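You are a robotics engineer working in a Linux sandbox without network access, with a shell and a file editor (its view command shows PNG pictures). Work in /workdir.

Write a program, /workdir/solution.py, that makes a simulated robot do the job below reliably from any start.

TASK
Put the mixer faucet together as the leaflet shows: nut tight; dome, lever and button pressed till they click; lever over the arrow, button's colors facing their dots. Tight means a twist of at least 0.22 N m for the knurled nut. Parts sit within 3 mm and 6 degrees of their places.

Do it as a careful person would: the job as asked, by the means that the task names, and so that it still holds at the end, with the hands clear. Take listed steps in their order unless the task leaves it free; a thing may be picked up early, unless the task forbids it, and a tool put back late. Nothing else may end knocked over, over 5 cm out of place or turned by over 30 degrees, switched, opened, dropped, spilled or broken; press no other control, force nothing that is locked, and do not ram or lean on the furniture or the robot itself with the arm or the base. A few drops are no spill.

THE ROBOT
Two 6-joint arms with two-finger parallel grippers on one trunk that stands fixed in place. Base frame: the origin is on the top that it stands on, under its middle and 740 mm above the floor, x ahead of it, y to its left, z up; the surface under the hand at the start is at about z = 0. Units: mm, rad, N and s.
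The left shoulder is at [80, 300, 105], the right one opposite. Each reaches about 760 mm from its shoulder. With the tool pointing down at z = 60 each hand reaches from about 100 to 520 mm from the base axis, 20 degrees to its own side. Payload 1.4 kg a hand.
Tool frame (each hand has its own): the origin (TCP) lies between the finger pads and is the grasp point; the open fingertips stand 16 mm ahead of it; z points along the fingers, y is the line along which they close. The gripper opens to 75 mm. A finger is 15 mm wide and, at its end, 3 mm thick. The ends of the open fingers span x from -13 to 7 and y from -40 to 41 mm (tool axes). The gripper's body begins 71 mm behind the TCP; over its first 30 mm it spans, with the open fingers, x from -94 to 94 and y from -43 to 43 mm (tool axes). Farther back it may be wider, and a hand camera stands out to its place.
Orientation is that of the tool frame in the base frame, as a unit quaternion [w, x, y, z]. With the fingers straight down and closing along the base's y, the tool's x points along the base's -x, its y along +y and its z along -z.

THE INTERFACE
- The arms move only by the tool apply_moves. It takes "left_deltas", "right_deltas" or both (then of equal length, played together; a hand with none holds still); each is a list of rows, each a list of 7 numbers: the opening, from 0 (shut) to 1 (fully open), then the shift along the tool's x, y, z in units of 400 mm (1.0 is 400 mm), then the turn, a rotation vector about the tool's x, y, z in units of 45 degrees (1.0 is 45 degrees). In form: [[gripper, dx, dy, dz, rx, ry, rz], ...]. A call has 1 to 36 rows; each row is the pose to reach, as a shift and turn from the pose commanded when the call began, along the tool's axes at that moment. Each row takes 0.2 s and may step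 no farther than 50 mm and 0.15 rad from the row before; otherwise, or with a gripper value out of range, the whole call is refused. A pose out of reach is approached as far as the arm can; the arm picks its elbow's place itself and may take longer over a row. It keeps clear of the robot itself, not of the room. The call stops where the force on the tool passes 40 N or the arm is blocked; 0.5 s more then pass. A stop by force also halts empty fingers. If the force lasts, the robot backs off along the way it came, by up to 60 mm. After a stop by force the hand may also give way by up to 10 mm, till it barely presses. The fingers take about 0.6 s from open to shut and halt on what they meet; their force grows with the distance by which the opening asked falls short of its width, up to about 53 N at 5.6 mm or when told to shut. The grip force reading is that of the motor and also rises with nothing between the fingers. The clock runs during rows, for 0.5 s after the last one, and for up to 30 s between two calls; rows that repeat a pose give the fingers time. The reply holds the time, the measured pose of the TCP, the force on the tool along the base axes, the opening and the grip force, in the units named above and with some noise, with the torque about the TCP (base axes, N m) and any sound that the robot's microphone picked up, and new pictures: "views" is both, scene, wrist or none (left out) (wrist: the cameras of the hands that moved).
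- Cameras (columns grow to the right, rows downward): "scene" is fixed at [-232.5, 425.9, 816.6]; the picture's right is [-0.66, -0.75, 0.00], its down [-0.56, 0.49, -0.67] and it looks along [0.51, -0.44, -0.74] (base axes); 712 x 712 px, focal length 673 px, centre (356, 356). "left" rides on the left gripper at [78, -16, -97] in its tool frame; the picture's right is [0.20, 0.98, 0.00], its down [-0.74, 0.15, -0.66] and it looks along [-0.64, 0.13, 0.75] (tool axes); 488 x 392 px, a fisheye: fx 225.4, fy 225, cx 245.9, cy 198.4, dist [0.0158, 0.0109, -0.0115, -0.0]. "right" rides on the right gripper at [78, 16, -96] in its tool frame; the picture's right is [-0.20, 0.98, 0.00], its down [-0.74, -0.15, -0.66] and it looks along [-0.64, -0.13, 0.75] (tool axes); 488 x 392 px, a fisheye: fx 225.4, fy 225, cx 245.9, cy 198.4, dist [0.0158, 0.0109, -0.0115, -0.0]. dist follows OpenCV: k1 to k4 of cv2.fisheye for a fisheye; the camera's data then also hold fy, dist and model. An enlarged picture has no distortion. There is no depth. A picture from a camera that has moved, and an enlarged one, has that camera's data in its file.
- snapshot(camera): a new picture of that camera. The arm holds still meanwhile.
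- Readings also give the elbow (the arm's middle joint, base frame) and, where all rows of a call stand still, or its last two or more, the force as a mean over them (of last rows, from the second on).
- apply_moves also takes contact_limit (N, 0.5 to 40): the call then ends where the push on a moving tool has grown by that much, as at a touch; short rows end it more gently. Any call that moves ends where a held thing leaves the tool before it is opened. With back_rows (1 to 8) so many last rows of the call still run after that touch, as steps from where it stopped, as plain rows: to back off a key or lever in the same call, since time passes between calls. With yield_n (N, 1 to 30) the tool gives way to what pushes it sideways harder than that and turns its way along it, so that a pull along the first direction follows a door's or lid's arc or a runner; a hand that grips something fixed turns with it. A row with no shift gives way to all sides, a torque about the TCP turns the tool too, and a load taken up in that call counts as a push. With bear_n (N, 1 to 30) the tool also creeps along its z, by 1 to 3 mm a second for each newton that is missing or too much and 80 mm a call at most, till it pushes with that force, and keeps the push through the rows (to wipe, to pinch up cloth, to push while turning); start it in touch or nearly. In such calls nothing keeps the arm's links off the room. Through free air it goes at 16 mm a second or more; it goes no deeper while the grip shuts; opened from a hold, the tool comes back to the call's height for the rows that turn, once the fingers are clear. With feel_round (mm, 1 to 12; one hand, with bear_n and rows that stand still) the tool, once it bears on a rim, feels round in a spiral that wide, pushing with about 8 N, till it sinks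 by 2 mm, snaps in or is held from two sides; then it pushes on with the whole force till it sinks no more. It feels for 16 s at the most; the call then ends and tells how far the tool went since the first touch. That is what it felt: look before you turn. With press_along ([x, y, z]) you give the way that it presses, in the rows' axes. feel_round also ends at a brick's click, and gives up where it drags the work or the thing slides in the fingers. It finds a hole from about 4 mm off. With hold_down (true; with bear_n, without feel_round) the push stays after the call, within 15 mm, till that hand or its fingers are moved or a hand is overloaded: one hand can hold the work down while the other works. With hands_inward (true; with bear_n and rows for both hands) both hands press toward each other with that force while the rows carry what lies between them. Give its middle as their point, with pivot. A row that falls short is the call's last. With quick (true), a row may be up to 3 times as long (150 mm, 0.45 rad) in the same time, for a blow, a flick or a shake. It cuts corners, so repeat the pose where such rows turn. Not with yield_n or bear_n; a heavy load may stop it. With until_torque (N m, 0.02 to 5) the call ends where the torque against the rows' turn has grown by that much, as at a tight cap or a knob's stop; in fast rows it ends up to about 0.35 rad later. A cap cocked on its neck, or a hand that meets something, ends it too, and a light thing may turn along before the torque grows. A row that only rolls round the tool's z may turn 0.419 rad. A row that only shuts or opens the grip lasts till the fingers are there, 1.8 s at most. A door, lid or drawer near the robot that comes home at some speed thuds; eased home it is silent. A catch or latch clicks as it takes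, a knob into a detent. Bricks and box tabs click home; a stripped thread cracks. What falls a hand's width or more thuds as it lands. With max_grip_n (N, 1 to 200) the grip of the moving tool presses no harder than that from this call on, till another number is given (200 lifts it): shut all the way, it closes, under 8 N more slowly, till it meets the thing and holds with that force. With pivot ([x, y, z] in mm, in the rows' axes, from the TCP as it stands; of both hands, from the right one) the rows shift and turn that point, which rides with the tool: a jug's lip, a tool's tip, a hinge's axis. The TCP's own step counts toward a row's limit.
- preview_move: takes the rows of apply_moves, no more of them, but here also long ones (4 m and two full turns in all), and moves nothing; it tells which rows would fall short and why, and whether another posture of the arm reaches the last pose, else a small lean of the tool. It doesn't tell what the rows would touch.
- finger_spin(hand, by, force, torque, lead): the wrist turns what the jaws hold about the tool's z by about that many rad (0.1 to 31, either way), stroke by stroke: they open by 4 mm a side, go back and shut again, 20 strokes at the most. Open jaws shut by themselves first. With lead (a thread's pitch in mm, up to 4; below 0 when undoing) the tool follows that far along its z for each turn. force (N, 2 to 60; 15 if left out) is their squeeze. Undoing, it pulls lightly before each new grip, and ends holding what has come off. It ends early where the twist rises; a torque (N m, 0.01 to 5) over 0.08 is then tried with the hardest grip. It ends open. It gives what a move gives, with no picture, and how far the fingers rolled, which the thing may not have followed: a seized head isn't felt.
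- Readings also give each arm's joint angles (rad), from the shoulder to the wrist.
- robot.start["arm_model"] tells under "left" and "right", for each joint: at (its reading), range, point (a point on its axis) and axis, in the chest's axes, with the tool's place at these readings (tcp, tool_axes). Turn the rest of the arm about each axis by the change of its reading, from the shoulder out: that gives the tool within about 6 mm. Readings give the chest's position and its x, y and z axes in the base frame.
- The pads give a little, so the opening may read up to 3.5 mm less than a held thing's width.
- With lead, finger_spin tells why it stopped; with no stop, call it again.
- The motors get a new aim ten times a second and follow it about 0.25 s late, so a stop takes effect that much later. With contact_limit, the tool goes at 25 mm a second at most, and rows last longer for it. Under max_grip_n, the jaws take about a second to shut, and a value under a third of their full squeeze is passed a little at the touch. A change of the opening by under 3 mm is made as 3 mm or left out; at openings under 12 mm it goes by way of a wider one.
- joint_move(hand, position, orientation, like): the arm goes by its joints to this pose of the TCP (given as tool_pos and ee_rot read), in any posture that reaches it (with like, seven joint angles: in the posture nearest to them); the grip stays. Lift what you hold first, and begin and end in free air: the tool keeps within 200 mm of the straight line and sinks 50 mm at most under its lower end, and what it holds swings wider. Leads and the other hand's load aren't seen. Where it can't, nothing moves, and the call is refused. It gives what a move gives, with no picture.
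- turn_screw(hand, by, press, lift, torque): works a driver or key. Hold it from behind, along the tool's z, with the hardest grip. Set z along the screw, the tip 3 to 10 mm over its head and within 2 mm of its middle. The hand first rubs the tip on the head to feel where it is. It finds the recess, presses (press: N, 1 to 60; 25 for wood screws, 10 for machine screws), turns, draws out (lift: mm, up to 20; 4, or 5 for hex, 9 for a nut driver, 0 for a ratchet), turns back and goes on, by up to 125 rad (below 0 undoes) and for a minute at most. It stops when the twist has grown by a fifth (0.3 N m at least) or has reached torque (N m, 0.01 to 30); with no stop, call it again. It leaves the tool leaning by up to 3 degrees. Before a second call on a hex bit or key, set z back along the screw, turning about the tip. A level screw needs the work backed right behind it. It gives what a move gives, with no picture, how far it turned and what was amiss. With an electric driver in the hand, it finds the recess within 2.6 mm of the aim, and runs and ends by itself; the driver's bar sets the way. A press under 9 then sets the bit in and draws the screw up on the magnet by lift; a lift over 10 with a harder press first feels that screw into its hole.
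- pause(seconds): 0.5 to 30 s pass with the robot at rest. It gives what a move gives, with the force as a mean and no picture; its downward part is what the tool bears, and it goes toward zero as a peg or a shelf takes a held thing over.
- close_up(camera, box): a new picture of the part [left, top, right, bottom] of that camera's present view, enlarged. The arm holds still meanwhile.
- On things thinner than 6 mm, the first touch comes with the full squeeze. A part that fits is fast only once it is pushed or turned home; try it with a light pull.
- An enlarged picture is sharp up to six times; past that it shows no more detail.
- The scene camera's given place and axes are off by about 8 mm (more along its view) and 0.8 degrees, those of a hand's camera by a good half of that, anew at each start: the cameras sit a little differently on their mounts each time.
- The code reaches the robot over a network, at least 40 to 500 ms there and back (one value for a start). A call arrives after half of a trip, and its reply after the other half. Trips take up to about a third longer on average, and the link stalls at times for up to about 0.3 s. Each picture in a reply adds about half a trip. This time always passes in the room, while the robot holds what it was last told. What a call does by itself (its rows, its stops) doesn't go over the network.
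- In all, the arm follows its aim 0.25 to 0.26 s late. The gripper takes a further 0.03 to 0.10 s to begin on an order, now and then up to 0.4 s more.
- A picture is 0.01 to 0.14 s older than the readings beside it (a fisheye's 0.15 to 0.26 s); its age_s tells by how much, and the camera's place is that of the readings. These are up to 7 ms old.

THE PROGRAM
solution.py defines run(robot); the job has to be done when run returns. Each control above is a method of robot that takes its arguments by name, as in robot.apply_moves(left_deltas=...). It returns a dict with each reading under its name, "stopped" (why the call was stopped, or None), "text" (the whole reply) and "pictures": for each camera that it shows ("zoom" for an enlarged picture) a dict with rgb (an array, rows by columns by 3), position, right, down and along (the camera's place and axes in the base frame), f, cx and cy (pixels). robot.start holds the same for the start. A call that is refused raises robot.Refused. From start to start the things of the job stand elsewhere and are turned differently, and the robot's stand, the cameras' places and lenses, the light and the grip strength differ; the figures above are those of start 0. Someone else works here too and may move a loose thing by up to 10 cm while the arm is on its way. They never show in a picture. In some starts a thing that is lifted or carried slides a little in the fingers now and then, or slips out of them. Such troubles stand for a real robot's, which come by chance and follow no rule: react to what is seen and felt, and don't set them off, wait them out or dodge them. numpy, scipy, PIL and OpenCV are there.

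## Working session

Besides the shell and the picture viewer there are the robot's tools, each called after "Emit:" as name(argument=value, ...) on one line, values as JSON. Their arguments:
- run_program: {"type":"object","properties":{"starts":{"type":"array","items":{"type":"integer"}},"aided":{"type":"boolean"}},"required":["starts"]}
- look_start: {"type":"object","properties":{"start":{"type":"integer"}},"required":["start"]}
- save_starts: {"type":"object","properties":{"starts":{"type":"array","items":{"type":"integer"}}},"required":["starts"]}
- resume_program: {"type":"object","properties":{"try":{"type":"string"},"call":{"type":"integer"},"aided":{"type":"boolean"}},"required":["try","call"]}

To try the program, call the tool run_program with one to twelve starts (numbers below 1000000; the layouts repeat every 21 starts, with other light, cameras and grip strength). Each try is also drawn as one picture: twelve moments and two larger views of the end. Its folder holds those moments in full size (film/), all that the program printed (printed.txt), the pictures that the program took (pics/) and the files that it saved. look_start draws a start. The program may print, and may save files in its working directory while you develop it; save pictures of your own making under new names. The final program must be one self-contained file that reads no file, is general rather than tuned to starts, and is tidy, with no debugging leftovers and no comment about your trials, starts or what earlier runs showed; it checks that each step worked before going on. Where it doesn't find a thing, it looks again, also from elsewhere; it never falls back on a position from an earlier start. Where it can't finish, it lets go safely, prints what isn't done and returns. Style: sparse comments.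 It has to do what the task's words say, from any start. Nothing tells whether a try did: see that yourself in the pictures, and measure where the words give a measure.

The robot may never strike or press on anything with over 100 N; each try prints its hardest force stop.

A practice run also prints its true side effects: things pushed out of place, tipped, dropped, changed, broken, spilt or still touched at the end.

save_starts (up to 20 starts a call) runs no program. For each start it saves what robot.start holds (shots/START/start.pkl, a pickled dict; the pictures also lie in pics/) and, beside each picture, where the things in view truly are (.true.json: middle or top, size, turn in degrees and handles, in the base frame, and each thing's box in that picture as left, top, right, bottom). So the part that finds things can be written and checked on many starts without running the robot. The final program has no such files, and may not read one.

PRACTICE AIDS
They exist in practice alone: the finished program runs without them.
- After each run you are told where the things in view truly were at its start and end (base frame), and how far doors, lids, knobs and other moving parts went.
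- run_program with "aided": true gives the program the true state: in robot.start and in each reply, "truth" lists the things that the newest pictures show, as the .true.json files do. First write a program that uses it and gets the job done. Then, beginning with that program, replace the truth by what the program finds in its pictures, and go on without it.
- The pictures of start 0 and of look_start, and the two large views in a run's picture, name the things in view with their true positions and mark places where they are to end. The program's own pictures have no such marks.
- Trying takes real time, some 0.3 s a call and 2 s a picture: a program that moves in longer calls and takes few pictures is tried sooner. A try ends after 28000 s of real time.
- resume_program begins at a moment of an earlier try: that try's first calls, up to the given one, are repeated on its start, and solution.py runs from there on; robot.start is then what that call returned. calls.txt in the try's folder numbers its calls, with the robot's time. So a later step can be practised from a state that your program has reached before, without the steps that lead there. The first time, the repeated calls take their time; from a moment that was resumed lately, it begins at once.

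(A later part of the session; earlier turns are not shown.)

```bash
cd /workdir; cat src/d_arm.py
```

```text
# ---------------------------------------------------------------- the arms

DEBUG = False
LOW = np.array([-2.583, -1.536, 0.035, -1.536, 0.035, -2.059])
HIGH = np.array([3.019, 2.059, 3.054, 1.536, 3.107, 2.059])
WRIST_TO_TCP = np.array([44, 0, 166.3])
SAG = rad([0, 0.06, 0.14, 0.2, 0.75, 0.5])
STIFFNESS = np.array([85, 85, 85, 10, 10, 10])


def links(side, q):
    """The frames of the six joints and of the tool; side is 1 for the left arm, -1 for the right."""
    q = np.moveaxis(q, -1, 0)
    steps = (shift(60, 300 * side, 105) @ turn(0, 0, -side * q[0]),
             shift(20, 0, 0) @ turn(0, q[1], 0),
             shift(0, 0, 264) @ turn(0, q[2] - np.pi / 2, 0),
             shift(245, 0, 60) @ turn(0, q[3] - np.pi / 2, 0),
             shift(0, 0, -74) @ turn(side * (q[4] - np.pi / 2), 0, 0),
             turn(0, 0, side * q[5]),
             np.diag([-1, 1, -1, 1]) @ shift(*WRIST_TO_TCP))
    return np.array(list(itertools.accumulate(steps, np.matmul)))


def joints(side, T):
    """Joint angles for tool poses; nan where the arm is too short."""
    x, y, z = np.moveaxis(at(T, -WRIST_TO_TCP) - [60, 300 * side, 105], -1, 0)
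    azimuth = np.arctan2(y, x)
    R = turn(0, 0, -azimuth) @ T
    pitch = np.arctan2(R[..., 0, 2], -R[..., 2, 2])
    yaw = np.arcsin(np.clip(R[..., 1, 2], -1, 1))
    r, z = np.hypot(x, y) - 20 - 74 * np.sin(pitch), z + 74 * np.cos(pitch)
    c = (264 ** 2 + r * r + z * z - 245 ** 2 - 60 ** 2) / (2 * 264 * np.hypot(r, z))
    upper = np.pi / 2 - np.arctan2(z, r) - np.arccos(np.where(abs(c) < 0.995, c, np.nan))
    fore = np.pi / 2 - np.arctan2(z - 264 * np.cos(upper), r - 264 * np.sin(upper)) + np.arctan2(60, 245)
    back = turn(0, -pitch, 0).swapaxes(-1, -2) @ R
    roll = np.arctan2(back[..., 0, 1], -back[..., 0, 0])
    return vector(-azimuth * side, upper, fore - upper, np.pi - pitch - fore, np.pi / 2 + side * yaw, -side * roll)


def levers(side, frames, point, force):
    """The torque (N m) that a force at a point puts on each joint."""
    axes = np.array([s * F[..., :3, i] for F, i, s in zip(frames, (2, 1, 1, 1, 0, 2), (-side, 1, 1, 1, side, side))])
    return np.moveaxis((np.cross(point - frames[:6, ..., :3, 3], force) * axes).sum(-1), 0, -1) / 1000


def weight(side, q):
    frames = links(side, np.nan_to_num(q))
    masses = ((1, [0, 0, 132], 12), (2, [122, 0, 30], 9), (3, [0, 0, -37], 4), (5, [-5, 0, -60], 10))
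    return sum(levers(side, frames, at(frames[i], p), -m * UP) * (np.arange(6) <= i) for i, p, m in masses)


def room(q):
    """How far the joints are from their stops."""
    return np.nan_to_num(np.minimum(q - LOW, HIGH - q).min(-1), nan=-1.0)


def finger(width, side):
    """Points on both faces of a finger, in the tool's frame."""
    points = []
    for z in (16, 11, 5, -3, -12, -22, -33, -45, -56):
        back, thickness = np.interp(z, [-58, -52, -39, 16], [-96, -80, -58, -6]), np.interp(z, [-55, -10, 16], [24, 7, 3])
        for x in np.linspace(back, 6.5, int((6.5 - back) / (4 + (16 - z) / 7)) + 1):
            points += [(x, side * (width / 2 + y), z) for y in (0, thickness)]
    return np.array(points)


def hand(width, side):
    """Balls (x, y, z, radius) that make up a hand."""
    fingers = np.r_[finger(width, 1), finger(width, -1)]
    palm = [(x, y, -73, 15) for x in np.linspace(-81, -7, 5) for y in np.linspace(-1, 1, 5) * max(28, width / 2 + 9)]
    motor = [(-44, 0, z, 33) for z in (-110, -140, -170, -200)]
    camera = [(x, -16 * side * x / 84, -108, 12) for x in (10, 32, 54)] + [(84, -16 * side, -104, 22)]
    return np.r_[np.c_[fingers, np.zeros(len(fingers))], palm, motor, camera]


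class Arm:
    """One arm. Its poses are true ones in the block's frame: the readings, put right by calibration."""

    def __init__(self, robot, name):
        self.robot, self.name, self.side = robot, name, 1 if name == "left" else -1
        self.lens = {k: v for k, v in robot.start["pictures"][name].items() if k != "rgb"}
        self.offsets, self.sag, self.stand = np.zeros(6), SAG, np.eye(4)
        self.read(robot.start)
        self.aim = self.motors.copy()
        self.given_mount = inv(links(self.side, self.motors)[-1]) @ camera_pose(self.lens)
        self.mount = self.given_mount
        self.opening, self.lead, self.load, self.hold = self.width, np.zeros(6), None, None

    def read(self, reply):
        self.reply = reply
        angles = np.delete(reply[self.name + "_joint angles"], 2)
        q = joints(self.side, pose(links(self.side, angles)[-1, :3, :3], reply[self.name + "_tool_pos"]))
        self.motors = q if abs(q - angles).max() < 0.02 else angles
        self.width = reply[self.name + "_grip_width"]
        self.force = np.array(reply[self.name + "_ft_force"])

    def frames(self, motors):
        return self.stand @ links(self.side, motors + self.offsets + self.sag * weight(self.side, motors))

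    def tool_at(self, motors):
        return self.frames(motors)[-1]

    @property
    def tool(self):
        return self.tool_at(self.motors)

    @property
    def base(self):
        return at(self.stand, [60, 300 * self.side, 0])

    def motors_for(self, T):
        q = joints(self.side, inv(self.stand) @ T) - self.offsets
        return q - self.sag * weight(self.side, q)

    def azimuth(self, point):
        return np.arctan2(point[1] - self.base[1], point[0] - self.base[0])

    def parking(self):
        return self.motors_for(self.stand @ shift(250, 440 * self.side, 240) @ leaning(0.6 * self.side, rad(25)))

    def play(self, aims, **options):
        """Runs through joint aims. Gives why the robot stopped, or None."""
        aims = np.array(aims)
        for i in range(0, len(aims), 36):
            steps = inv(links(self.side, self.aim)[-1]) @ links(self.side, aims[i:i + 36])[-1]
            rows = np.c_[np.full(len(steps), min(self.opening / 75, 1.0)), steps[:, :3, 3] / 400, rotvec(steps) / (np.pi / 4)]
            self.read(self.robot.apply_moves(**{self.name + "_deltas": rows.tolist()}, **options))
            self.aim = aims[i:i + 36][-1]
            if self.reply["stopped"] or "bear_n" in options:
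                self.slacken()
                break
        return self.reply["stopped"]

    def slacken(self):
        self.aim, self.lead = self.motors.copy(), np.zeros(6)

    def go(self, aims):
        """A move through free air."""
        stop = self.play(aims)
        if stop:
            raise Trouble(f"the {self.name} arm stopped: {stop}")
        self.aim = np.clip(self.aim, self.motors - 0.03, self.motors + 0.03)
        self.lead = self.aim - self.motors

    def grip(self, opening, **options):
        self.opening = opening
        return self.play([self.aim] * 2, **options)

    def trace(self, poses, push=0.0, **options):
        """Runs through tool poses, allowing for the joints' friction and bearing down with this force."""
        poses = np.reshape(poses, (-1, 4, 4))
        q = self.motors_for(poses)
        if room(q).min() < 0:
            raise Trouble(f"out of the {self.name} arm's reach")
        path = [self.aim]
        for aim in q + self.lead + levers(self.side, self.frames(q), poses[:, :3, 3], -push * UP) / STIFFNESS:
            path += self.swing(path[-1], aim)
        return self.play(path[1:] + path[-1:], **options)

    def creep(self, T):
        """A step that also makes up for what the last one fell short."""
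        if self.trace(T):
            raise Trouble(f"the {self.name} hand met something")
        self.lead = np.clip(self.aim - self.motors, -0.04, 0.04)

    def descend(self, T, point, tolerance):
        """Brings a point of the tool down to its place in ever shorter steps, so that the joints do not reverse."""
        tries = 4
        for _ in range(24):
            miss = at(self.tool, point) - at(T, point)
            centred = norm(miss[:2]) < tolerance
            if DEBUG: print("     ", miss, self.force)
            if miss[2] < tolerance:
                tries -= 1
                if centred or not tries:
                    return miss
            self.creep(raised(T, max(0.55 * miss[2] - (tolerance if centred else 0.2), min(miss[2] - 0.2, 0))))
        raise Trouble(f"the {self.name} hand does not get down")

    def bear(self, force, **options):
        """Lets the robot push straight down with this force."""
        nominal = links(self.side, self.motors_for(raised(self.tool, [0, -10])))[-1]
        way = unit((inv(nominal[0]) @ nominal[1])[:3, 3])
        return self.play([self.aim] * 5, bear_n=force, press_along=way.tolist(), **options)

    def rise(self, height):
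        """Straight up, as far as the arm reaches."""
        aims = self.motors_for(between(self.tool, raised(self.tool, height), 10))
        path = [self.aim]
        for aim in itertools.takewhile(lambda q: room(q) > 0, aims):
            path += self.swing(path[-1], aim)
        self.go(path)

    def swing(self, a, b):
        """Joint aims from a to b, in steps that a row may take."""
        for n in itertools.count(int(abs(b - a).max() / 0.1) + 1):
            aims = a + np.outer(0.5 - 0.5 * np.cos(np.linspace(0, np.pi, n + 1)), b - a)
            tools = links(self.side, aims)[-1]
            steps = inv(tools[:-1]) @ tools[1:]
            if norm(steps[:, :3, 3], axis=1).max() < 40 and norm(rotvec(steps), axis=1).max() < 0.13:
                return list(aims[1:])

    def fisheye(self, C):
        r = np.maximum(np.hypot(C[..., 0], C[..., 1]), 1e-9)
        a = np.arctan2(r, C[..., 2])
        a = a * np.polyval([*self.lens["dist"][::-1], 1], np.minimum(a * a, 2))
        return C[..., :2] * (a / r)[..., None] * [self.lens["f"], self.lens["fy"]] + [self.lens["cx"], self.lens["cy"]]

    def look(self, points, margin=6):
        """An enlarged picture that holds these points."""
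        uv = self.fisheye(at(inv(self.tool @ self.mount), points))
        low = np.clip(uv.min(0) - margin, [30, 0], [420, 300])
        high = np.clip(uv.max(0) + margin, low + 30, [458, 340])
        picture = self.robot.close_up(camera=self.name, box=[int(v) for v in (*low, *high)])["pictures"]["zoom"]
        motors = joints(self.side, camera_pose(picture) @ inv(self.given_mount))
        self.motors = motors if np.isfinite(motors).all() else self.motors
        view = View(picture, self.tool @ self.mount)
        view.motors = self.motors
        for side in (1, -1):
            view.blank(at(self.tool, finger(self.width - 2, side) * [1.05, 1.03, 1.05]))
        return view

    def calibrate(self, views, blocks):
        """Fits joint offsets, sag, camera mount and stand to the block's poses in these views."""
        motors, cameras = np.array([v.motors for v in views]), inv(blocks) @ np.array([v.camera for v in views])
        spread = np.r_[[0.015] * 3, [0.04] * 3, [0.007] * 3, [4] * 3, [0.03] * 3, [20] * 3, SAG * 0.4 + 1e-5]
        stand, base = self.stand, self.base

        def misses(x):
            self.offsets, self.mount = x[:6], self.given_mount @ twist(x[6:12])
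            self.stand, self.sag = about(base, twist(x[12:18])) @ stand, SAG + x[18:]
            D = inv(cameras) @ self.tool_at(motors) @ self.mount
            return np.r_[D[:, :3, 3].ravel(), 250 * rotvec(D).ravel(), 0.5 * x / spread]

        x = least_squares(misses, np.zeros(len(spread)), x_scale=spread, loss="soft_l1").x
        return np.sqrt(np.mean(misses(x)[:3 * len(motors)] ** 2))
```

```bash
cd /workdir; cat src/e_cell.py src/f_job.py
```

```text
# ---------------------------------------------------------------- planning

LIFT, MARGIN, SPARE = 70.0, 22.0, 15.0


def grasps(part):
    """Tool poses in the part's frame, and what speaks against each."""
    rank, azimuth, lean = np.reshape(np.meshgrid(range(len(part.grips)), rad(range(0, 360, 10)), rad(range(-34, 80, 7))), (3, -1))
    corner = shift(8 * lean - 6.5 * np.sign(lean), 0, np.take(part.grips, rank.astype(int)))
    poses = turn(0, 0, azimuth) @ corner @ leaning(0, lean) @ shift(-6 * np.sign(lean), 0, -16)
    balls = hand(part.width + 4, 0)
    free = (part.shape.distance(at(poses, balls[:, :3]), balls[:, 3] + 5) - balls[:, 3]).min(1) > 0.5
    return poses[free], (0.6 * rank + ((lean - rad(20)) / rad(25)) ** 2)[free]


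class Cell:
    """What stands where, and how the arms get round it."""

    def __init__(self, arms):
        self.arms, self.parts, self.trays = arms, kit(), []
        self.block = Thing("block", BLOCK, np.eye(4))
        self.ground = 130.0
        self.dice = np.random.default_rng(0)

    def other(self, arm):
        return self.arms[arm is self.arms[0]]

    def things(self, skip=None):
        held = [arm.load for arm in self.arms]
        return [self.block] + self.trays + [p for p in self.parts if p.pose is not None and p not in held and p is not skip]

    def floor(self, points):
        inside = [(abs(at(inv(tray.pose), points) - tray.shape.middle) < tray.shape.half)[..., :2].all(-1) for tray in self.trays]
        return FLOOR * np.any(inside + [np.zeros(points.shape[:-1], bool)], axis=0)

    def distances(self, arm, points, radii, skip=None, parked=True):
        """Least distances of sets of balls to the leaflet's zone, the robot and each thing."""
        other = self.other(arm)
        frames = other.frames(other.parking() if parked and not other.load else other.motors)
        solids = [(LEAFLET_ZONE, np.eye(4)), (MAST, arm.stand), (PLINTH, shift(*arm.base)), (PLINTH, shift(*other.base)),
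                  (UPPER_ARM, frames[1]), (FOREARM, frames[2]), (HAND, frames[-1])]
        solids += [(thing.shape, thing.pose) for thing in self.things(skip)]
        return np.stack([shape.gap(T, points, radii) for shape, T in solids], -1)

    def gaps(self, arm, motors, opening, skip=None, parked=True):
        """As distances, for the arm and its load; then to its own upper arm and to the table."""
        frames, balls = arm.frames(motors), hand(opening, arm.side)
        if arm.load:
            balls = np.r_[balls, np.pad(at(arm.hold, arm.load.shape.skin), ((0, 0), (0, 1)))]
        points, radii = at(frames[-1], balls[:, :3]), balls[:, 3]
        links_ = np.concatenate([at(frames[2], np.linspace([0, 0, 30], [245, 0, 60], 5)), frames[4][..., None, :3, 3]], -2)
        rest = self.distances(arm, np.concatenate([points, links_], -2), np.r_[radii, [42] * 6], skip, parked)
        height = points[..., 2] - radii - self.ground + np.interp(balls[:, 2], [-30, 16], [0, 12])
        return np.concatenate([rest, vector(UPPER_ARM.gap(frames[1], points, radii), height.min(-1))], -1)

    def effort(self, arm, part, poses, grips, rises):
        """What speaks against each grasp on the part in each pose, with the hand coming from above; inf if it cannot."""
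        tools = poses[:, None] @ grips
        floor = np.minimum(at(poses, part.shape.skin)[..., 2].min(-1), FLOOR + 1)
        tips = at(tools, np.array(list(itertools.product((-6, 6), (-part.width / 2, part.width / 2), [16]))))
        motors = arm.motors_for(raised(tools[:, :, None], rises))
        slack = room(motors).min(-1)
        ok = (slack > 0.06) & (tips[..., 2].min(-1) > floor[:, None] - 1)
        cost = np.full(ok.shape, np.inf)
        if ok.any():
            balls = hand(part.width + SPARE, arm.side)
            own = part.shape.gap(poses[ok.nonzero()[0], None], at(arm.tool_at(motors[ok]), balls[:, :3]), balls[:, 3])
            gaps = np.c_[self.gaps(arm, motors[ok], part.width + SPARE, part).min(1), own.min(1)]
            risk = 3 * np.exp(-np.maximum(gaps[:, 1:], 0) / 3).sum(1) + np.maximum(10 - gaps[:, 0], 0) / 12
            cost[ok] = np.where(gaps[:, 1:].min(1) > 0.5, risk + 1.5 * np.exp((0.06 - slack[ok]) / 0.1), np.inf)
        return cost

    def free_spots(self, part):
        """Poses in which the part could be set down."""
        grid = np.stack(np.meshgrid(np.arange(-170, 70, 15), np.arange(-420, 421, 15), [0]), -1).reshape(-1, 3)
        grid = grid[self.distances(self.arms[0], grid[:, None] + 9 * UP, np.array([40]), part).min(-1) > 5]
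        wishes = np.array([part.pose[:3, 3], [-125, 0, 0], [-40, 140, 0], [-40, -140, 0]])
        spots = grid[np.unique(norm(grid[:, None] - wishes, axis=-1).argmin(0))]
        yaws = rad(range(0, 360, 20))
        poses = part.resting(*spots.T[:2, :, None], yaws, self.floor(spots)[:, None], turn(0, rad(part.slopes[0]), 0)).reshape(-1, 4, 4)
        return poses[self.distances(self.arms[0], at(poses, part.shape.skin), np.zeros(1), part).min(-1) > 12]

    def plan(self, part, targets, penalties, above):
        """Gives the arm and grasp that move the part, and its next pose: one of the targets, or a stop on the way."""
        grips, dislike = grasps(part)
        rises, heights = np.array([0, 12, 35, LIFT]), np.array([0, 15, above / 2, above])
        plans, picks, places = [], [], []
        for arm in self.arms:
            pick = self.effort(arm, part, part.pose[None], grips, rises)[0] + dislike
            if not part.keyed:
                pick = self.best_of_a_kind(grips, pick)
            usable = np.isfinite(pick).nonzero()[0]
            total = self.effort(arm, part, targets, grips[usable], heights) + penalties[:, None] + pick[usable]
            picks.append(pick)
            if total.size:
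                k, g = np.unravel_index(total.argmin(), total.shape)
                plans.append((total[k, g], arm, grips[usable[g]], targets[k]))
        if min([p[0] for p in plans] + [np.inf]) > 7:
            stops = self.free_spots(part)
            for arm in self.arms:
                some = np.flatnonzero((dislike < 1.2) & (part.keyed or abs(grips[:, 1, 1] - 1) < 1e-6))
                place = (self.effort(arm, part, targets, grips[some], heights) + penalties[:, None]).min(0) + dislike[some]
                best = np.argsort(place)[:16]
                places.append((self.effort(arm, part, stops, grips[some[best]], rises) + place[best]).min(1))
            for arm, pick in zip(self.arms, picks):
                best = np.argsort(pick)[:24]
                total = self.effort(arm, part, stops, grips[best], rises) + pick[best] + np.minimum(*places)[:, None]
                k, g = np.unravel_index(total.argmin(), total.shape)
                plans.append((total[k, g] + 1, arm, grips[best[g]], stops[k]))
        cost, *plan = min(plans, key=lambda p: p[0])
        if not np.isfinite(cost):
            raise Trouble(f"no hand can get hold of the {part.name}")
        self.cost = cost
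        return plan

    @staticmethod
    def best_of_a_kind(grips, cost):
        """Of grasps that differ only by a turn about the part's axis, keeps the cheapest."""
        order = np.argsort(cost)
        kept = np.full(len(cost), np.inf)
        first = order[np.unique(grips[order, 2].round(3), axis=0, return_index=True)[1]]
        kept[first] = cost[first]
        return kept

    def viewpoint(self, arm, point, distance, elevation, radius, skip=None):
        """What speaks against the best place for looking at a point, and its joint angles."""
        azimuth, lean, roll, up, across, far = self.dice.uniform([-2.6, -0.6, -0.5, 0.42, -0.3, 0.95], [2.6, 1.2, 0.5, 0.62, 0.3, 1.4], (2500, 6)).T
        cameras = leaning(arm.azimuth(point) + azimuth, lean) @ turn(roll, 0, 0) @ arm.mount
        ways = (cameras[:, :3, :3] @ unit(vector(across, -up, 1))[..., None])[..., 0]
        cameras[:, :3, 3] = point - ways * (distance * far)[:, None]
        motors = arm.motors_for(cameras @ inv(arm.mount))
        cost = 4 * abs(np.arcsin(-ways[:, 2]) - elevation) + 4 * (far - 1) + 0.25 * norm(motors - arm.motors, axis=1) + abs(across)
        best = np.argsort(np.where(room(motors) > 0.1, cost, np.inf))[:250]
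        best = best[room(motors[best]) > 0.1]
        if not len(best):
            return np.inf, None
        along = np.linspace(0.1, 0.8, 15)
        rays = cameras[best, None, :3, 3] + ways[best, None] * (distance * far[best, None] * along)[..., None]
        sight = np.minimum(self.distances(arm, rays, radius * along, skip)[:, 1:].min(1),
                           UPPER_ARM.gap(arm.frames(motors[best])[1], rays, radius * along))
        cost = cost[best] + np.maximum(-sight, 0) / radius * 4 + np.where(self.gaps(arm, motors[best], arm.opening).min(1) > MARGIN, 0, np.inf)
        return cost.min(), motors[best[cost.argmin()]]

    def route(self, arm, goal):
        """Joint angles to pass on the way to the goal."""
        opening = max(arm.opening, arm.width)
        ends = np.array([arm.motors, goal])
        end_gaps, end_tools = self.gaps(arm, ends, opening, parked=False), arm.tool_at(ends)
        lifts = np.clip(arm.motors_for(raised(end_tools[:, None], np.array([30, 75]))), LOW + 0.05, HIGH - 0.05)

        def clear(a, b):
            motors = np.linspace(a, b, int(norm((b - a) * [40, 40, 30, 20, 20, 10])) + 3)
            away = norm(arm.tool_at(motors)[:, None, :3, 3] - end_tools[:, :3, 3], axis=-1)
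            need = np.minimum((end_gaps - 3 + 0.1 * away[..., None]).min(1), margin)
            return (self.gaps(arm, motors, opening, parked=False) >= need).all()

        for margin in (MARGIN, MARGIN / 2, 4):
            starts, goals = ([end] + [q for q in high if room(q) > 0 and clear(end, q)] for end, high in zip(ends, lifts))
            for a, b in itertools.product(starts, goals):
                if clear(a, b):
                    return [a, b, goal]
            share, spread = self.dice.uniform(-0.15, 1.15, (2, 600, 1)).clip(0, 1)
            vias = a + share * (b - a) + spread * (self.dice.normal(size=(600, 6)) * 0.4 + [0, -0.4, -0.1, 0, 0, 0])
            vias = vias[room(vias) > 0.1]
            vias = vias[self.gaps(arm, vias, opening, parked=False).min(1) > margin + 5]
            early, late = [], []
            for via in vias[np.argsort(norm((vias[:, None] - ends) * [2, 2, 2, 1, 1, 0.5], axis=-1).sum(1))][:80]:
                leaves, arrives = clear(a, via), clear(via, b)
                if leaves and arrives:
                    return [a, via, b, goal]
                early += [via] * int(leaves)
                late += [via] * int(arrives)
            for first, second in itertools.product(early[:8], late[:8]):
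                if clear(first, second):
                    return [a, first, second, b, goal]
        raise Trouble(f"the {arm.name} arm finds no way")


# ---------------------------------------------------------------- the job

class Job:
    def __init__(self, robot):
        self.robot = robot
        self.arms = [Arm(robot, "left"), Arm(robot, "right")]
        self.cell = Cell(self.arms)
        self.parts = self.cell.parts
        self.granite, self.done = None, []

    # ---- getting about

    def travel(self, arm, goal):
        """Moves an arm to joint angles, with the other one out of the way."""
        other = self.cell.other(arm)
        if not other.load and abs(other.motors - other.parking()).max() > 0.1:
            self.move(other, other.parking())
        self.move(arm, goal)

    def move(self, arm, goal):
        aims, last = [arm.aim], arm.motors
        for stop in self.cell.route(arm, goal):
            if abs(stop - last).max() > 1e-6:
                aims, last = aims + arm.swing(aims[-1], stop) + [stop], stop
        arm.go(aims[1:] + [goal])

    def look_at(self, point, radius, distance, elevation, arms=None, skip=None):
        options = [(*self.cell.viewpoint(arm, point, distance, elevation, radius, skip), arm) for arm in arms or self.arms]
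        cost, motors, arm = min(options, key=lambda option: option[0])
        if not np.isfinite(cost):
            raise Trouble("no camera gets a view")
        self.travel(arm, motors)
        return arm.look(point + radius * np.r_[np.eye(3), -np.eye(3)])

    # ---- finding things

    def calibrate(self):
        picture = self.robot.start["pictures"]["scene"]
        block = level(spot_block(View(picture, camera_pose(picture))))
        for arm in self.arms:
            arm.stand = inv(block)
        shots = []
        for arm in self.arms:
            for motors in self.postures(arm):
                self.travel(arm, motors)
                view = arm.look(SLAB_CORNERS, 20)
                T = spot_block(view)
                if T is not None:
                    shots.append((arm, view, fit([view], BLOCK, T, [0.3] * 3 + [40] * 3, (6, 4, 3, 2, 1.5, 1, 1))[0]))
        self.granite = Granite([view for _, view, _ in shots], [T for *_, T in shots])
        shots = [(arm, view, self.granite.track(view, T)) for arm, view, T in shots]
        for arm in self.arms:
            own = [(view, T) for owner, view, T in shots if owner is arm and T is not None]
            if len(own) < 6:
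                raise Trouble(f"the {arm.name} camera does not see the block well enough")
            print(f"{arm.name} arm calibrated to {arm.calibrate(*zip(*own)):.1f} mm")

    def postures(self, arm):
        """Unlike postures in which the camera sees the block."""
        x, y, z, azimuth, lean, roll = self.cell.dice.uniform([-170, -80, 170, -1.9, -0.6, -0.5], [30, 240, 280, 1.9, 0.8, 0.5], (8000, 6)).T
        tools = shift(x, arm.side * y, z) @ leaning(arm.azimuth([0, 0]) + azimuth, lean) @ turn(roll, 0, 0)
        motors, eyes = arm.motors_for(tools), at(tools, arm.mount[:3, 3])
        uv = arm.fisheye(at(inv(tools @ arm.mount), MARKS))
        motors = motors[(room(motors) > 0.08) & ((uv > [90, 35]) & (uv < [400, 150])).all((1, 2))
                        & (eyes[:, 2] > 0.6 * norm(eyes, axis=1)) & (eyes[:, 0] < -20)]
        gaps = self.cell.gaps(arm, motors, arm.opening)
        motors = motors[np.delete(gaps, [4, 5, 6], 1).min(1) > MARGIN]
        chosen = [motors[norm(motors - motors.mean(0), axis=1).argmin()]]
        while len(chosen) < 11:
            chosen.append(motors[norm((motors[:, None] - chosen) * [2, 2, 2, 2, 1.5, 1], axis=-1).min(1).argmax()])
        return chosen[:1] + sorted(chosen[1:], key=lambda q: q[5])


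    # ---- handling

    def sharpen(self, part, views, guesses, doubt):
        """The part's pose near the guesses, and how well the views bear it out."""
        first = np.reshape(guesses, (-1, 4, 4))[0]
        screens = [thing for thing in self.cell.things(part) if norm(thing.middle() - first[:3, 3]) < 200]
        T, score = refine(views, part.shape, guesses, doubt, screens=screens)
        if part.shape is BUTTON:
            return colour_turn(views, T), score
        return T if part.keyed else T @ turn(0, 0, -heading(inv(first) @ T)), score

    def targets(self, part):
        """The poses in which a part may go on, what speaks against each, and the height from which it comes."""
        yaws = rad(range(-90, 91, 15) if part.shape is SPOUT else [0] if part.keyed else range(0, 360, 15))
        top = max(thing.points()[:, 2].max() for thing in [self.cell.block] + self.done if thing.shape is not SPOUT)
        lowest = part.seat + part.drop
        return shift(0, 0, lowest) @ turn(0, 0, yaws), (yaws != 0) * (1 + abs(yaws) / 2) * part.keyed, top + 20 - lowest

    def pick(self, arm, part, grasp):
        arm.opening = part.width + SPARE
        self.travel(arm, arm.motors_for(raised(part.pose @ grasp, LIFT)))
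        for heights in ((35,), (20, 12), ()):
            view = arm.look(part.core(part.pose), 12)
            T, score = self.sharpen(part, [view], part.pose, [0.03, 0.03, 0.1, 4, 4, 2])
            note("pre", part, view, T, score)
            if score < 0.5:
                arm.rise(LIFT - (arm.tool - part.pose @ grasp)[2, 3])
                raise Trouble(f"the {part.name} is no longer there")
            part.pose = T
            for height in heights:
                arm.creep(raised(T @ grasp, height))
        miss = arm.descend(T @ grasp, [0, 0, 12], 1.0)
        arm.grip(0)
        print("  grasp miss", miss, "width", arm.width, arm.force)
        if abs(arm.width - part.width) > 4:
            arm.grip(arm.width + SPARE)
            arm.rise(LIFT)
            raise Trouble(f"the fingers missed the {part.name}")
        arm.load, arm.hold = part, inv(arm.tool) @ T
        arm.rise(LIFT)

    def check_hold(self, arm):
        """Measures how the part lies in the fingers."""
        part = arm.load
        guess = arm.tool @ arm.hold
        view = arm.look(part.core(guess), 16)
        T, score = self.sharpen(part, [view], guess, [0.04] * 3 + [1.2] * 3)
        x, z, pitch, yaw = (self.cell.dice.normal(size=(2500, 4)) * [6, 6, 0.12, 0.25 * part.keyed]).T
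        slips = arm.tool @ shift(x, 0, z) @ about([0, 0, 10], turn(0, pitch, 0)) @ arm.hold @ turn(0, 0, yaw)
        slipped, better = self.sharpen(part, [view], slips, [0.04, 0.04, 0.08, 1.5, 1.5, 1.5])
        print("   slip", better, score, (inv(T) @ slipped)[:3, 3], np.degrees(rotvec(inv(T) @ slipped)))
        if better > score + 0.03:
            T, score = slipped, better
        note("hand", part, view, T, score)
        print("   moved in hand", (inv(guess) @ T)[:3, 3], np.degrees(rotvec(inv(guess) @ T)))
        arm.hold = inv(arm.tool) @ T

    def slide(self, arm, target, depth):
        """Lowers the held part over the target till its foot is at this depth, wiggling it where it catches."""
        def height():
            return (arm.tool @ arm.hold)[2, 3]

        def tools(z, wiggle=np.eye(4)):
            return raised(target, z - target[2, 3]) @ wiggle @ inv(arm.hold)

        step, catches = 2.0, 0
        while height() > depth + 1:
            before, lead = height(), arm.lead
            aim = max(before - step, depth)
            arm.creep(tools(aim))
            print("    slide", round(aim, 1), pp(arm.tool @ arm.hold), arm.force)
            if height() < before - 0.4 * (before - aim):
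                step = min(1.6 * step, 14)
                continue
            arm.lead, step = lead, 2.0
            angles = np.linspace(0, 6 * np.pi, 30)
            radii = (4 + 1.5 * catches) * np.minimum(angles / 11, (6 * np.pi - angles) / 3).clip(0, 1)
            wiggle = shift(radii * np.cos(angles), radii * np.sin(angles), 0) @ turn(0, 0, radii * np.sin(angles * 2 / 3) * 0.015 * arm.load.keyed)
            arm.trace(tools(before - 2, wiggle), 2 + 1.5 * catches)
            print("    wiggle", catches, pp(arm.tool @ arm.hold), arm.force)
            catches = catches + 1 if height() > before - 3 else 0
            if catches > 3:
                return False
        return True

    def release(self, arm, height):
        part = arm.load
        part.pose = arm.tool @ arm.hold
        arm.load = None
        arm.grip(arm.width + 12)
        arm.rise(height)
        return part
```

```bash
cd /workdir; cat dev/harness.py dev/x3.py dev/p1.py dev/ed.py dev/build.py log.sh mont.py; ls runs | tail -20
```

```text
"""dev only: checkpoints, truth, pictures"""
import pickle, glob, os, time, sys, io
import sol
from sol import *
np.set_printoptions(precision=2,suppress=True,linewidth=190)
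ST=int(os.getcwd().split('start')[-1].split('_')[0]) if 'start' in os.getcwd() else -1
class Proxy:
    def __init__(s,robot): s.r=robot; s.start=robot.start; s.Refused=robot.Refused; s.n=0; s.t=robot.start['time_s']; s.t0=time.time(); s.truth=robot.start.get('truth'); s.pics=0; s.wait=0
    def __getattr__(s,k):
        f=getattr(s.r,k)
        def g(**kw):
            t=time.time(); r=f(**kw); s.wait+=time.time()-t; s.n+=1; s.t=r.get('time_s',s.t); s.last=r
            if r.get('pictures'): s.pics+=1
            if r.get('truth'): s.truth=r['truth']
            if k=='apply_moves':
                ex=[l for l in r['text'].split('\n') if not l.startswith(('time_s','left_','right_','chest','stops so far')) and 'joints allow' not in l]
                if ex: print('   [%d]'%s.n,' | '.join(ex)[:300])
            return r
        return g
class P(pickle.Pickler):
    def persistent_id(s,o):
        if isinstance(o,Proxy): return 'robot'
        if isinstance(o,Shape):
            for k,v in vars(sol).items():
                if v is o: return k
            for i,v in enumerate(TRAYS):
                if v is o: return 'TRAYS%d'%i
def unp(path,robot):
    class U(pickle.Unpickler):
        def persistent_load(s,k): return robot if k=='robot' else TRAYS[int(k[5:])] if k.startswith('TRAYS') else getattr(sol,k)
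    return U(open(path,'rb')).load()
def save(job,label=''):
    r=job.robot; print(f'== CKPT call {r.n} t={r.t} real={time.time()-r.t0:.0f} wait={r.wait:.0f} pics={r.pics} {label}')
    P(open(f'ck_{r.t:.1f}.pkl','wb')).dump((r.n,job))
def restore(robot):
    if robot.t==0: return None
    f=sorted(glob.glob(f'/workdir/runs/*_start{ST}/ck_{robot.t:.1f}.pkl'))[-1]; robot.n,job=unp(f,robot); print('restored',f)
    for p,q in zip(job.parts,kit()):
        for k,v in vars(q).items():
            if k!='pose' and (k not in STATE or not hasattr(p,k)): setattr(p,k,v)
    return job
STATE=()
NAMES={'foot ring':'foot ring','lower glide ring':'glide ring','upper glide ring':'glide ring','spout':'swivel spout','cartridge':'valve cartridge','nut':'knurled nut','dome':'dome cover','lever':'faucet lever','button':'hot and cold button'}
def all_truth(st):
    import json
    T={}
    for s in range(st%21,42,21):
        for f in glob.glob(f'/workdir/shots/{s}/pics/*.true.json'):
            for t in json.load(open(f))['things']: T[(t['name'],tuple(t['centre']))]=t
        if T: break
    return list(T.values())
def seed(cell,truth):
    b=np.array([t for t in truth if t['name']=='faucet block'][0]['centre'])*[1,1,0]; used=[]
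    for p in cell.parts:
        c=[t for t in truth if t['name']==NAMES[p.name] and t not in used]
        if not c: print('no truth',p.name); continue
        t=c[0]; used.append(t); R=turn(0,0,rad(t['yaw']+90))@turn(0,-rad(t['tilt']),0)
        p.pose=shift(*(t['centre']-b))@R@shift(*-p.shape.middle)
    cell.trays=[Thing('tray',TRAYS[int(t['size'][2]<50)],shift(*(t['centre']-b)[:2],0)@turn(0,0,rad(t['yaw']+90))) for t in truth if t['name']=='parts tray' and t['size'][0]>200]
    cell.ground=FLOOR
def pp(T): return f"{T[:3,3]} yaw {np.degrees(heading(T)):.1f} tilt {np.degrees(tilt(T)):.1f}"
def draw(v,items,z=2):
    im=cv2.resize(v.rgb,None,fx=z,fy=z,interpolation=cv2.INTER_CUBIC)
    for shape,T in items:
        for u in v.pixel(at(T,shape.edges(at(inv(T),v.eye))[0])):
            if abs(u).max()<3000: cv2.circle(im,tuple(np.round((u+.5)*z-.5).astype(int).tolist()),2,(0,255,0),-1)
    return im
def pack(v): return dict(rgb=v.rgb,f=v.f,cx=v.centre[0]+.5,cy=v.centre[1]+.5,camera=v.camera,free=v.free>0)
def unpack(d):
    v=View(d,d['camera']); v.free=d['free'].astype(np.float32); return v
class Fake:
    def __init__(s,st): s.start=pickle.load(open(f'/workdir/shots/{st}/start.pkl','rb'))
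def offline(st):
    job=Job(Fake(st)); T=all_truth(st); seed(job.cell,T); b=[t for t in T if t['name']=='faucet block'][0]['centre']
    for a in job.arms: a.stand=shift(-b[0],-b[1],0); a.motors=a.aim=a.parking()
    return job
def note(label,part,view,T,score):
    n=len(glob.glob('v_*.jpg')); print(f'  {label} #{n} {part.name}: {pp(T)} score {score:.2f}')
    cv2.imwrite(f'v_{n:03}_{label}.jpg',draw(view,[(part.shape,T)])[...,::-1]); pickle.dump((label,part.name,pack(view),T,score),open(f'v_{n:03}.pkl','wb'))
sol.note=note; sol.pp=pp
if ST>=0: sys.stdout=open('log.txt','w',buffering=1)
from harness import *
def held(arm): return pp(arm.tool@arm.hold)+f' F {arm.force} w {arm.width}'
def seatview(job,arm,part,guess):
    part.pose=guess
    v=job.look_at(at(guess,[0,0,part.shape.middle[2]]),45,190,rad(35),[arm],part)
    g=raised(guess,job.cell.dice.uniform(-5,12,600))@turn(0,0,job.cell.dice.normal(size=600)*.15*part.keyed); g[0]=guess
    T,sc=job.sharpen(part,[v],g,[.03,.03,.05,1,1,2]); note('seat',part,v,T,sc); part.pose=T
def insert(job,arm,part,target,above):
    job.travel(arm,arm.motors_for(raised(target,above)@inv(arm.hold)))
    job.check_hold(arm); B=job.granite.track(arm.look(SLAB_CORNERS,0)); print('  block',None if B is None else at(B,[0,0,121]))
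    if B is not None: target=B@target
    job.arm,job.target=arm,target; save(job,'hover '+part.name)
    enter(job,arm,part,target,above)
def enter(job,arm,part,target,above):
    goal=lambda z: raised(target,z-target[2,3])@inv(arm.hold); pt=arm.hold[:3,3]
    n=job.robot.n; m=arm.descend(goal(part.entry+3),pt,0.5); print('  settle',m,job.robot.n-n,'calls',held(arm))
    ok=job.slide(arm,target,max(target[2,3]+(3 if part.drop<10 else 0),part.entry-(200 if part.drop else 20)))
    print('  slid',ok)
    if part.shape not in (FOOT,GLIDE):
        arm.bear(5 if part.shape in (NUT,BUTTON) else 15); print('   bear',held(arm))
    save(job,'in '+part.name)
    job.release(arm,raised(target,above)[2,3]-(arm.tool@arm.hold)[2,3])
    seatview(job,arm,part,raised(target,-part.drop) if part.shape in (FOOT,GLIDE) else part.pose); job.done.append(part)
def put(job,arm,part,T):
    job.travel(arm,arm.motors_for(raised(T,LIFT)@inv(arm.hold))); job.check_hold(arm)
    arm.descend(T@inv(arm.hold),arm.hold[:3,3],1.5); print('  put',held(arm)); job.release(arm,LIFT); part.pose=T
def refind(job,arm,part):
    job.robot.snapshot(camera='scene'); T=job.robot.truth; job.robot.snapshot(camera=arm.name); T=T+job.robot.truth
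    b=[t for t in all_truth(ST) if t['name']=='faucet block'][0]['centre']
    c=[np.array(t['centre'])-[b[0],b[1],0] for t in T if t['name']==NAMES[part.name]]
    c=min(c,key=lambda p:norm(p-part.middle())); print('refound',c); part.pose=shift(*(c-part.middle()))@part.pose
def fetch(job,part):
    tg,pen,above=job.targets(part)
    for _ in range(6):
        arm,g,T=job.cell.plan(part,tg,pen,above); print(part.name,arm.name,round(job.cell.cost,1),pp(T),'lean',np.degrees(np.arcsin(-g[2,0])).round())
        try: job.pick(arm,part,g)
        except Trouble as e: print('TROUBLE',e); refind(job,arm,part); continue
        if T[2,3]>30: break
        put(job,arm,part,T)
    return arm,T,above
def run(robot):
    robot=Proxy(robot); job=restore(robot); sol.DEBUG=ST==0
    if not job:
        job=Job(robot); job.calibrate(); seed(job.cell,all_truth(ST)); save(job,'calibrated')
    for part in job.parts[len(job.done):6]:
        arm,T,above=fetch(job,part)
        insert(job,arm,part,T,above); save(job,'done '+part.name)
from harness import *
for st in map(int,sys.argv[1:]):
    job=offline(st); c=job.cell; top=121; print('start',st)
    for p in job.parts:
        if p.pose is None: continue
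        yaws=rad(np.arange(-90,91,15) if p.name=='spout' else [0] if p.keyed else np.arange(0,360,15))
        tg=shift(0,0,p.seat+p.drop)@turn(0,0,yaws); pen=(abs(yaws)>.01)*(1+abs(yaws)/2)*p.keyed
        o=''
        for k in range(3):
            t=time.time()
            try: arm,g,T=c.plan(p,tg,pen,top+15-p.seat-p.drop)
            except Trouble as e: o+=str(e); break
            lean=np.degrees(np.arcsin(-g[2,0])); az=lambda M:np.degrees(np.arctan2(-M[0,1],M[1,1]))
            o+=f" | {arm.name[0]} cost {c.cost:.1f} lean {lean:.0f} h {at(g,[0,0,16])[2]:.0f} az {az(p.pose@g):.0f}->{az(T@g):.0f} at {T[:3,3].round()} yaw {np.degrees(heading(T)):.0f} ({time.time()-t:.1f}s)"
            p.pose=T
            if T[2,3]>30: break
        print(f'  {p.name:17}',o); p.pose=shift(0,0,p.seat); top=max(top,p.seat+2*p.shape.half[2]) if p.name!='spout' else top
def sub(f,a,b,n=1):
    f='/workdir/'+f; s=open(f).read(); assert a in s,(f,a); open(f,'w').write(s.replace(a,b) if n==0 else s.replace(a,b,n))
def cut(f,a,b,new):
    f='/workdir/'+f; s=open(f).read(); i=s.index(a); j=s.index(b,i+1) if b else len(s); open(f,'w').write(s[:i]+new+s[j:])
import glob
open('/workdir/dev/sol.py','w').write(''.join(open(f).read() for f in sorted(glob.glob('/workdir/src/[a-z]_*.py'))).rstrip()+'\n')
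cut -c1-${2:-150} /workdir/runs/$1/log.txt
import sys
from PIL import Image
def mont(files,out,cols=3,size=None):
    ims=[Image.open(f).convert('RGB') if isinstance(f,str) else Image.fromarray(f) for f in files]
    if size: ims=[i.resize((size,int(i.height*size/i.width)),Image.LANCZOS) for i in ims]
    w=max(i.width for i in ims); h=max(i.height for i in ims)
    M=Image.new('RGB',(w*min(cols,len(ims)),h*((len(ims)+cols-1)//cols)))
    for k,i in enumerate(ims): M.paste(i,((k%cols)*w,(k//cols)*h))
    M.save(out)
if __name__=='__main__':
    mont(sys.argv[4:],sys.argv[1],int(sys.argv[2]),int(sys.argv[3]) or None)
006_start9
007_start0
007_start4
007_start9
008_start0
009_start0
010_start0
011_start0
012_start0
012_start4
012_start9
013_start0
013_start21
013_start42
014_start0
014_start1
014_start4
015_start0
015_start1
015_start4
```

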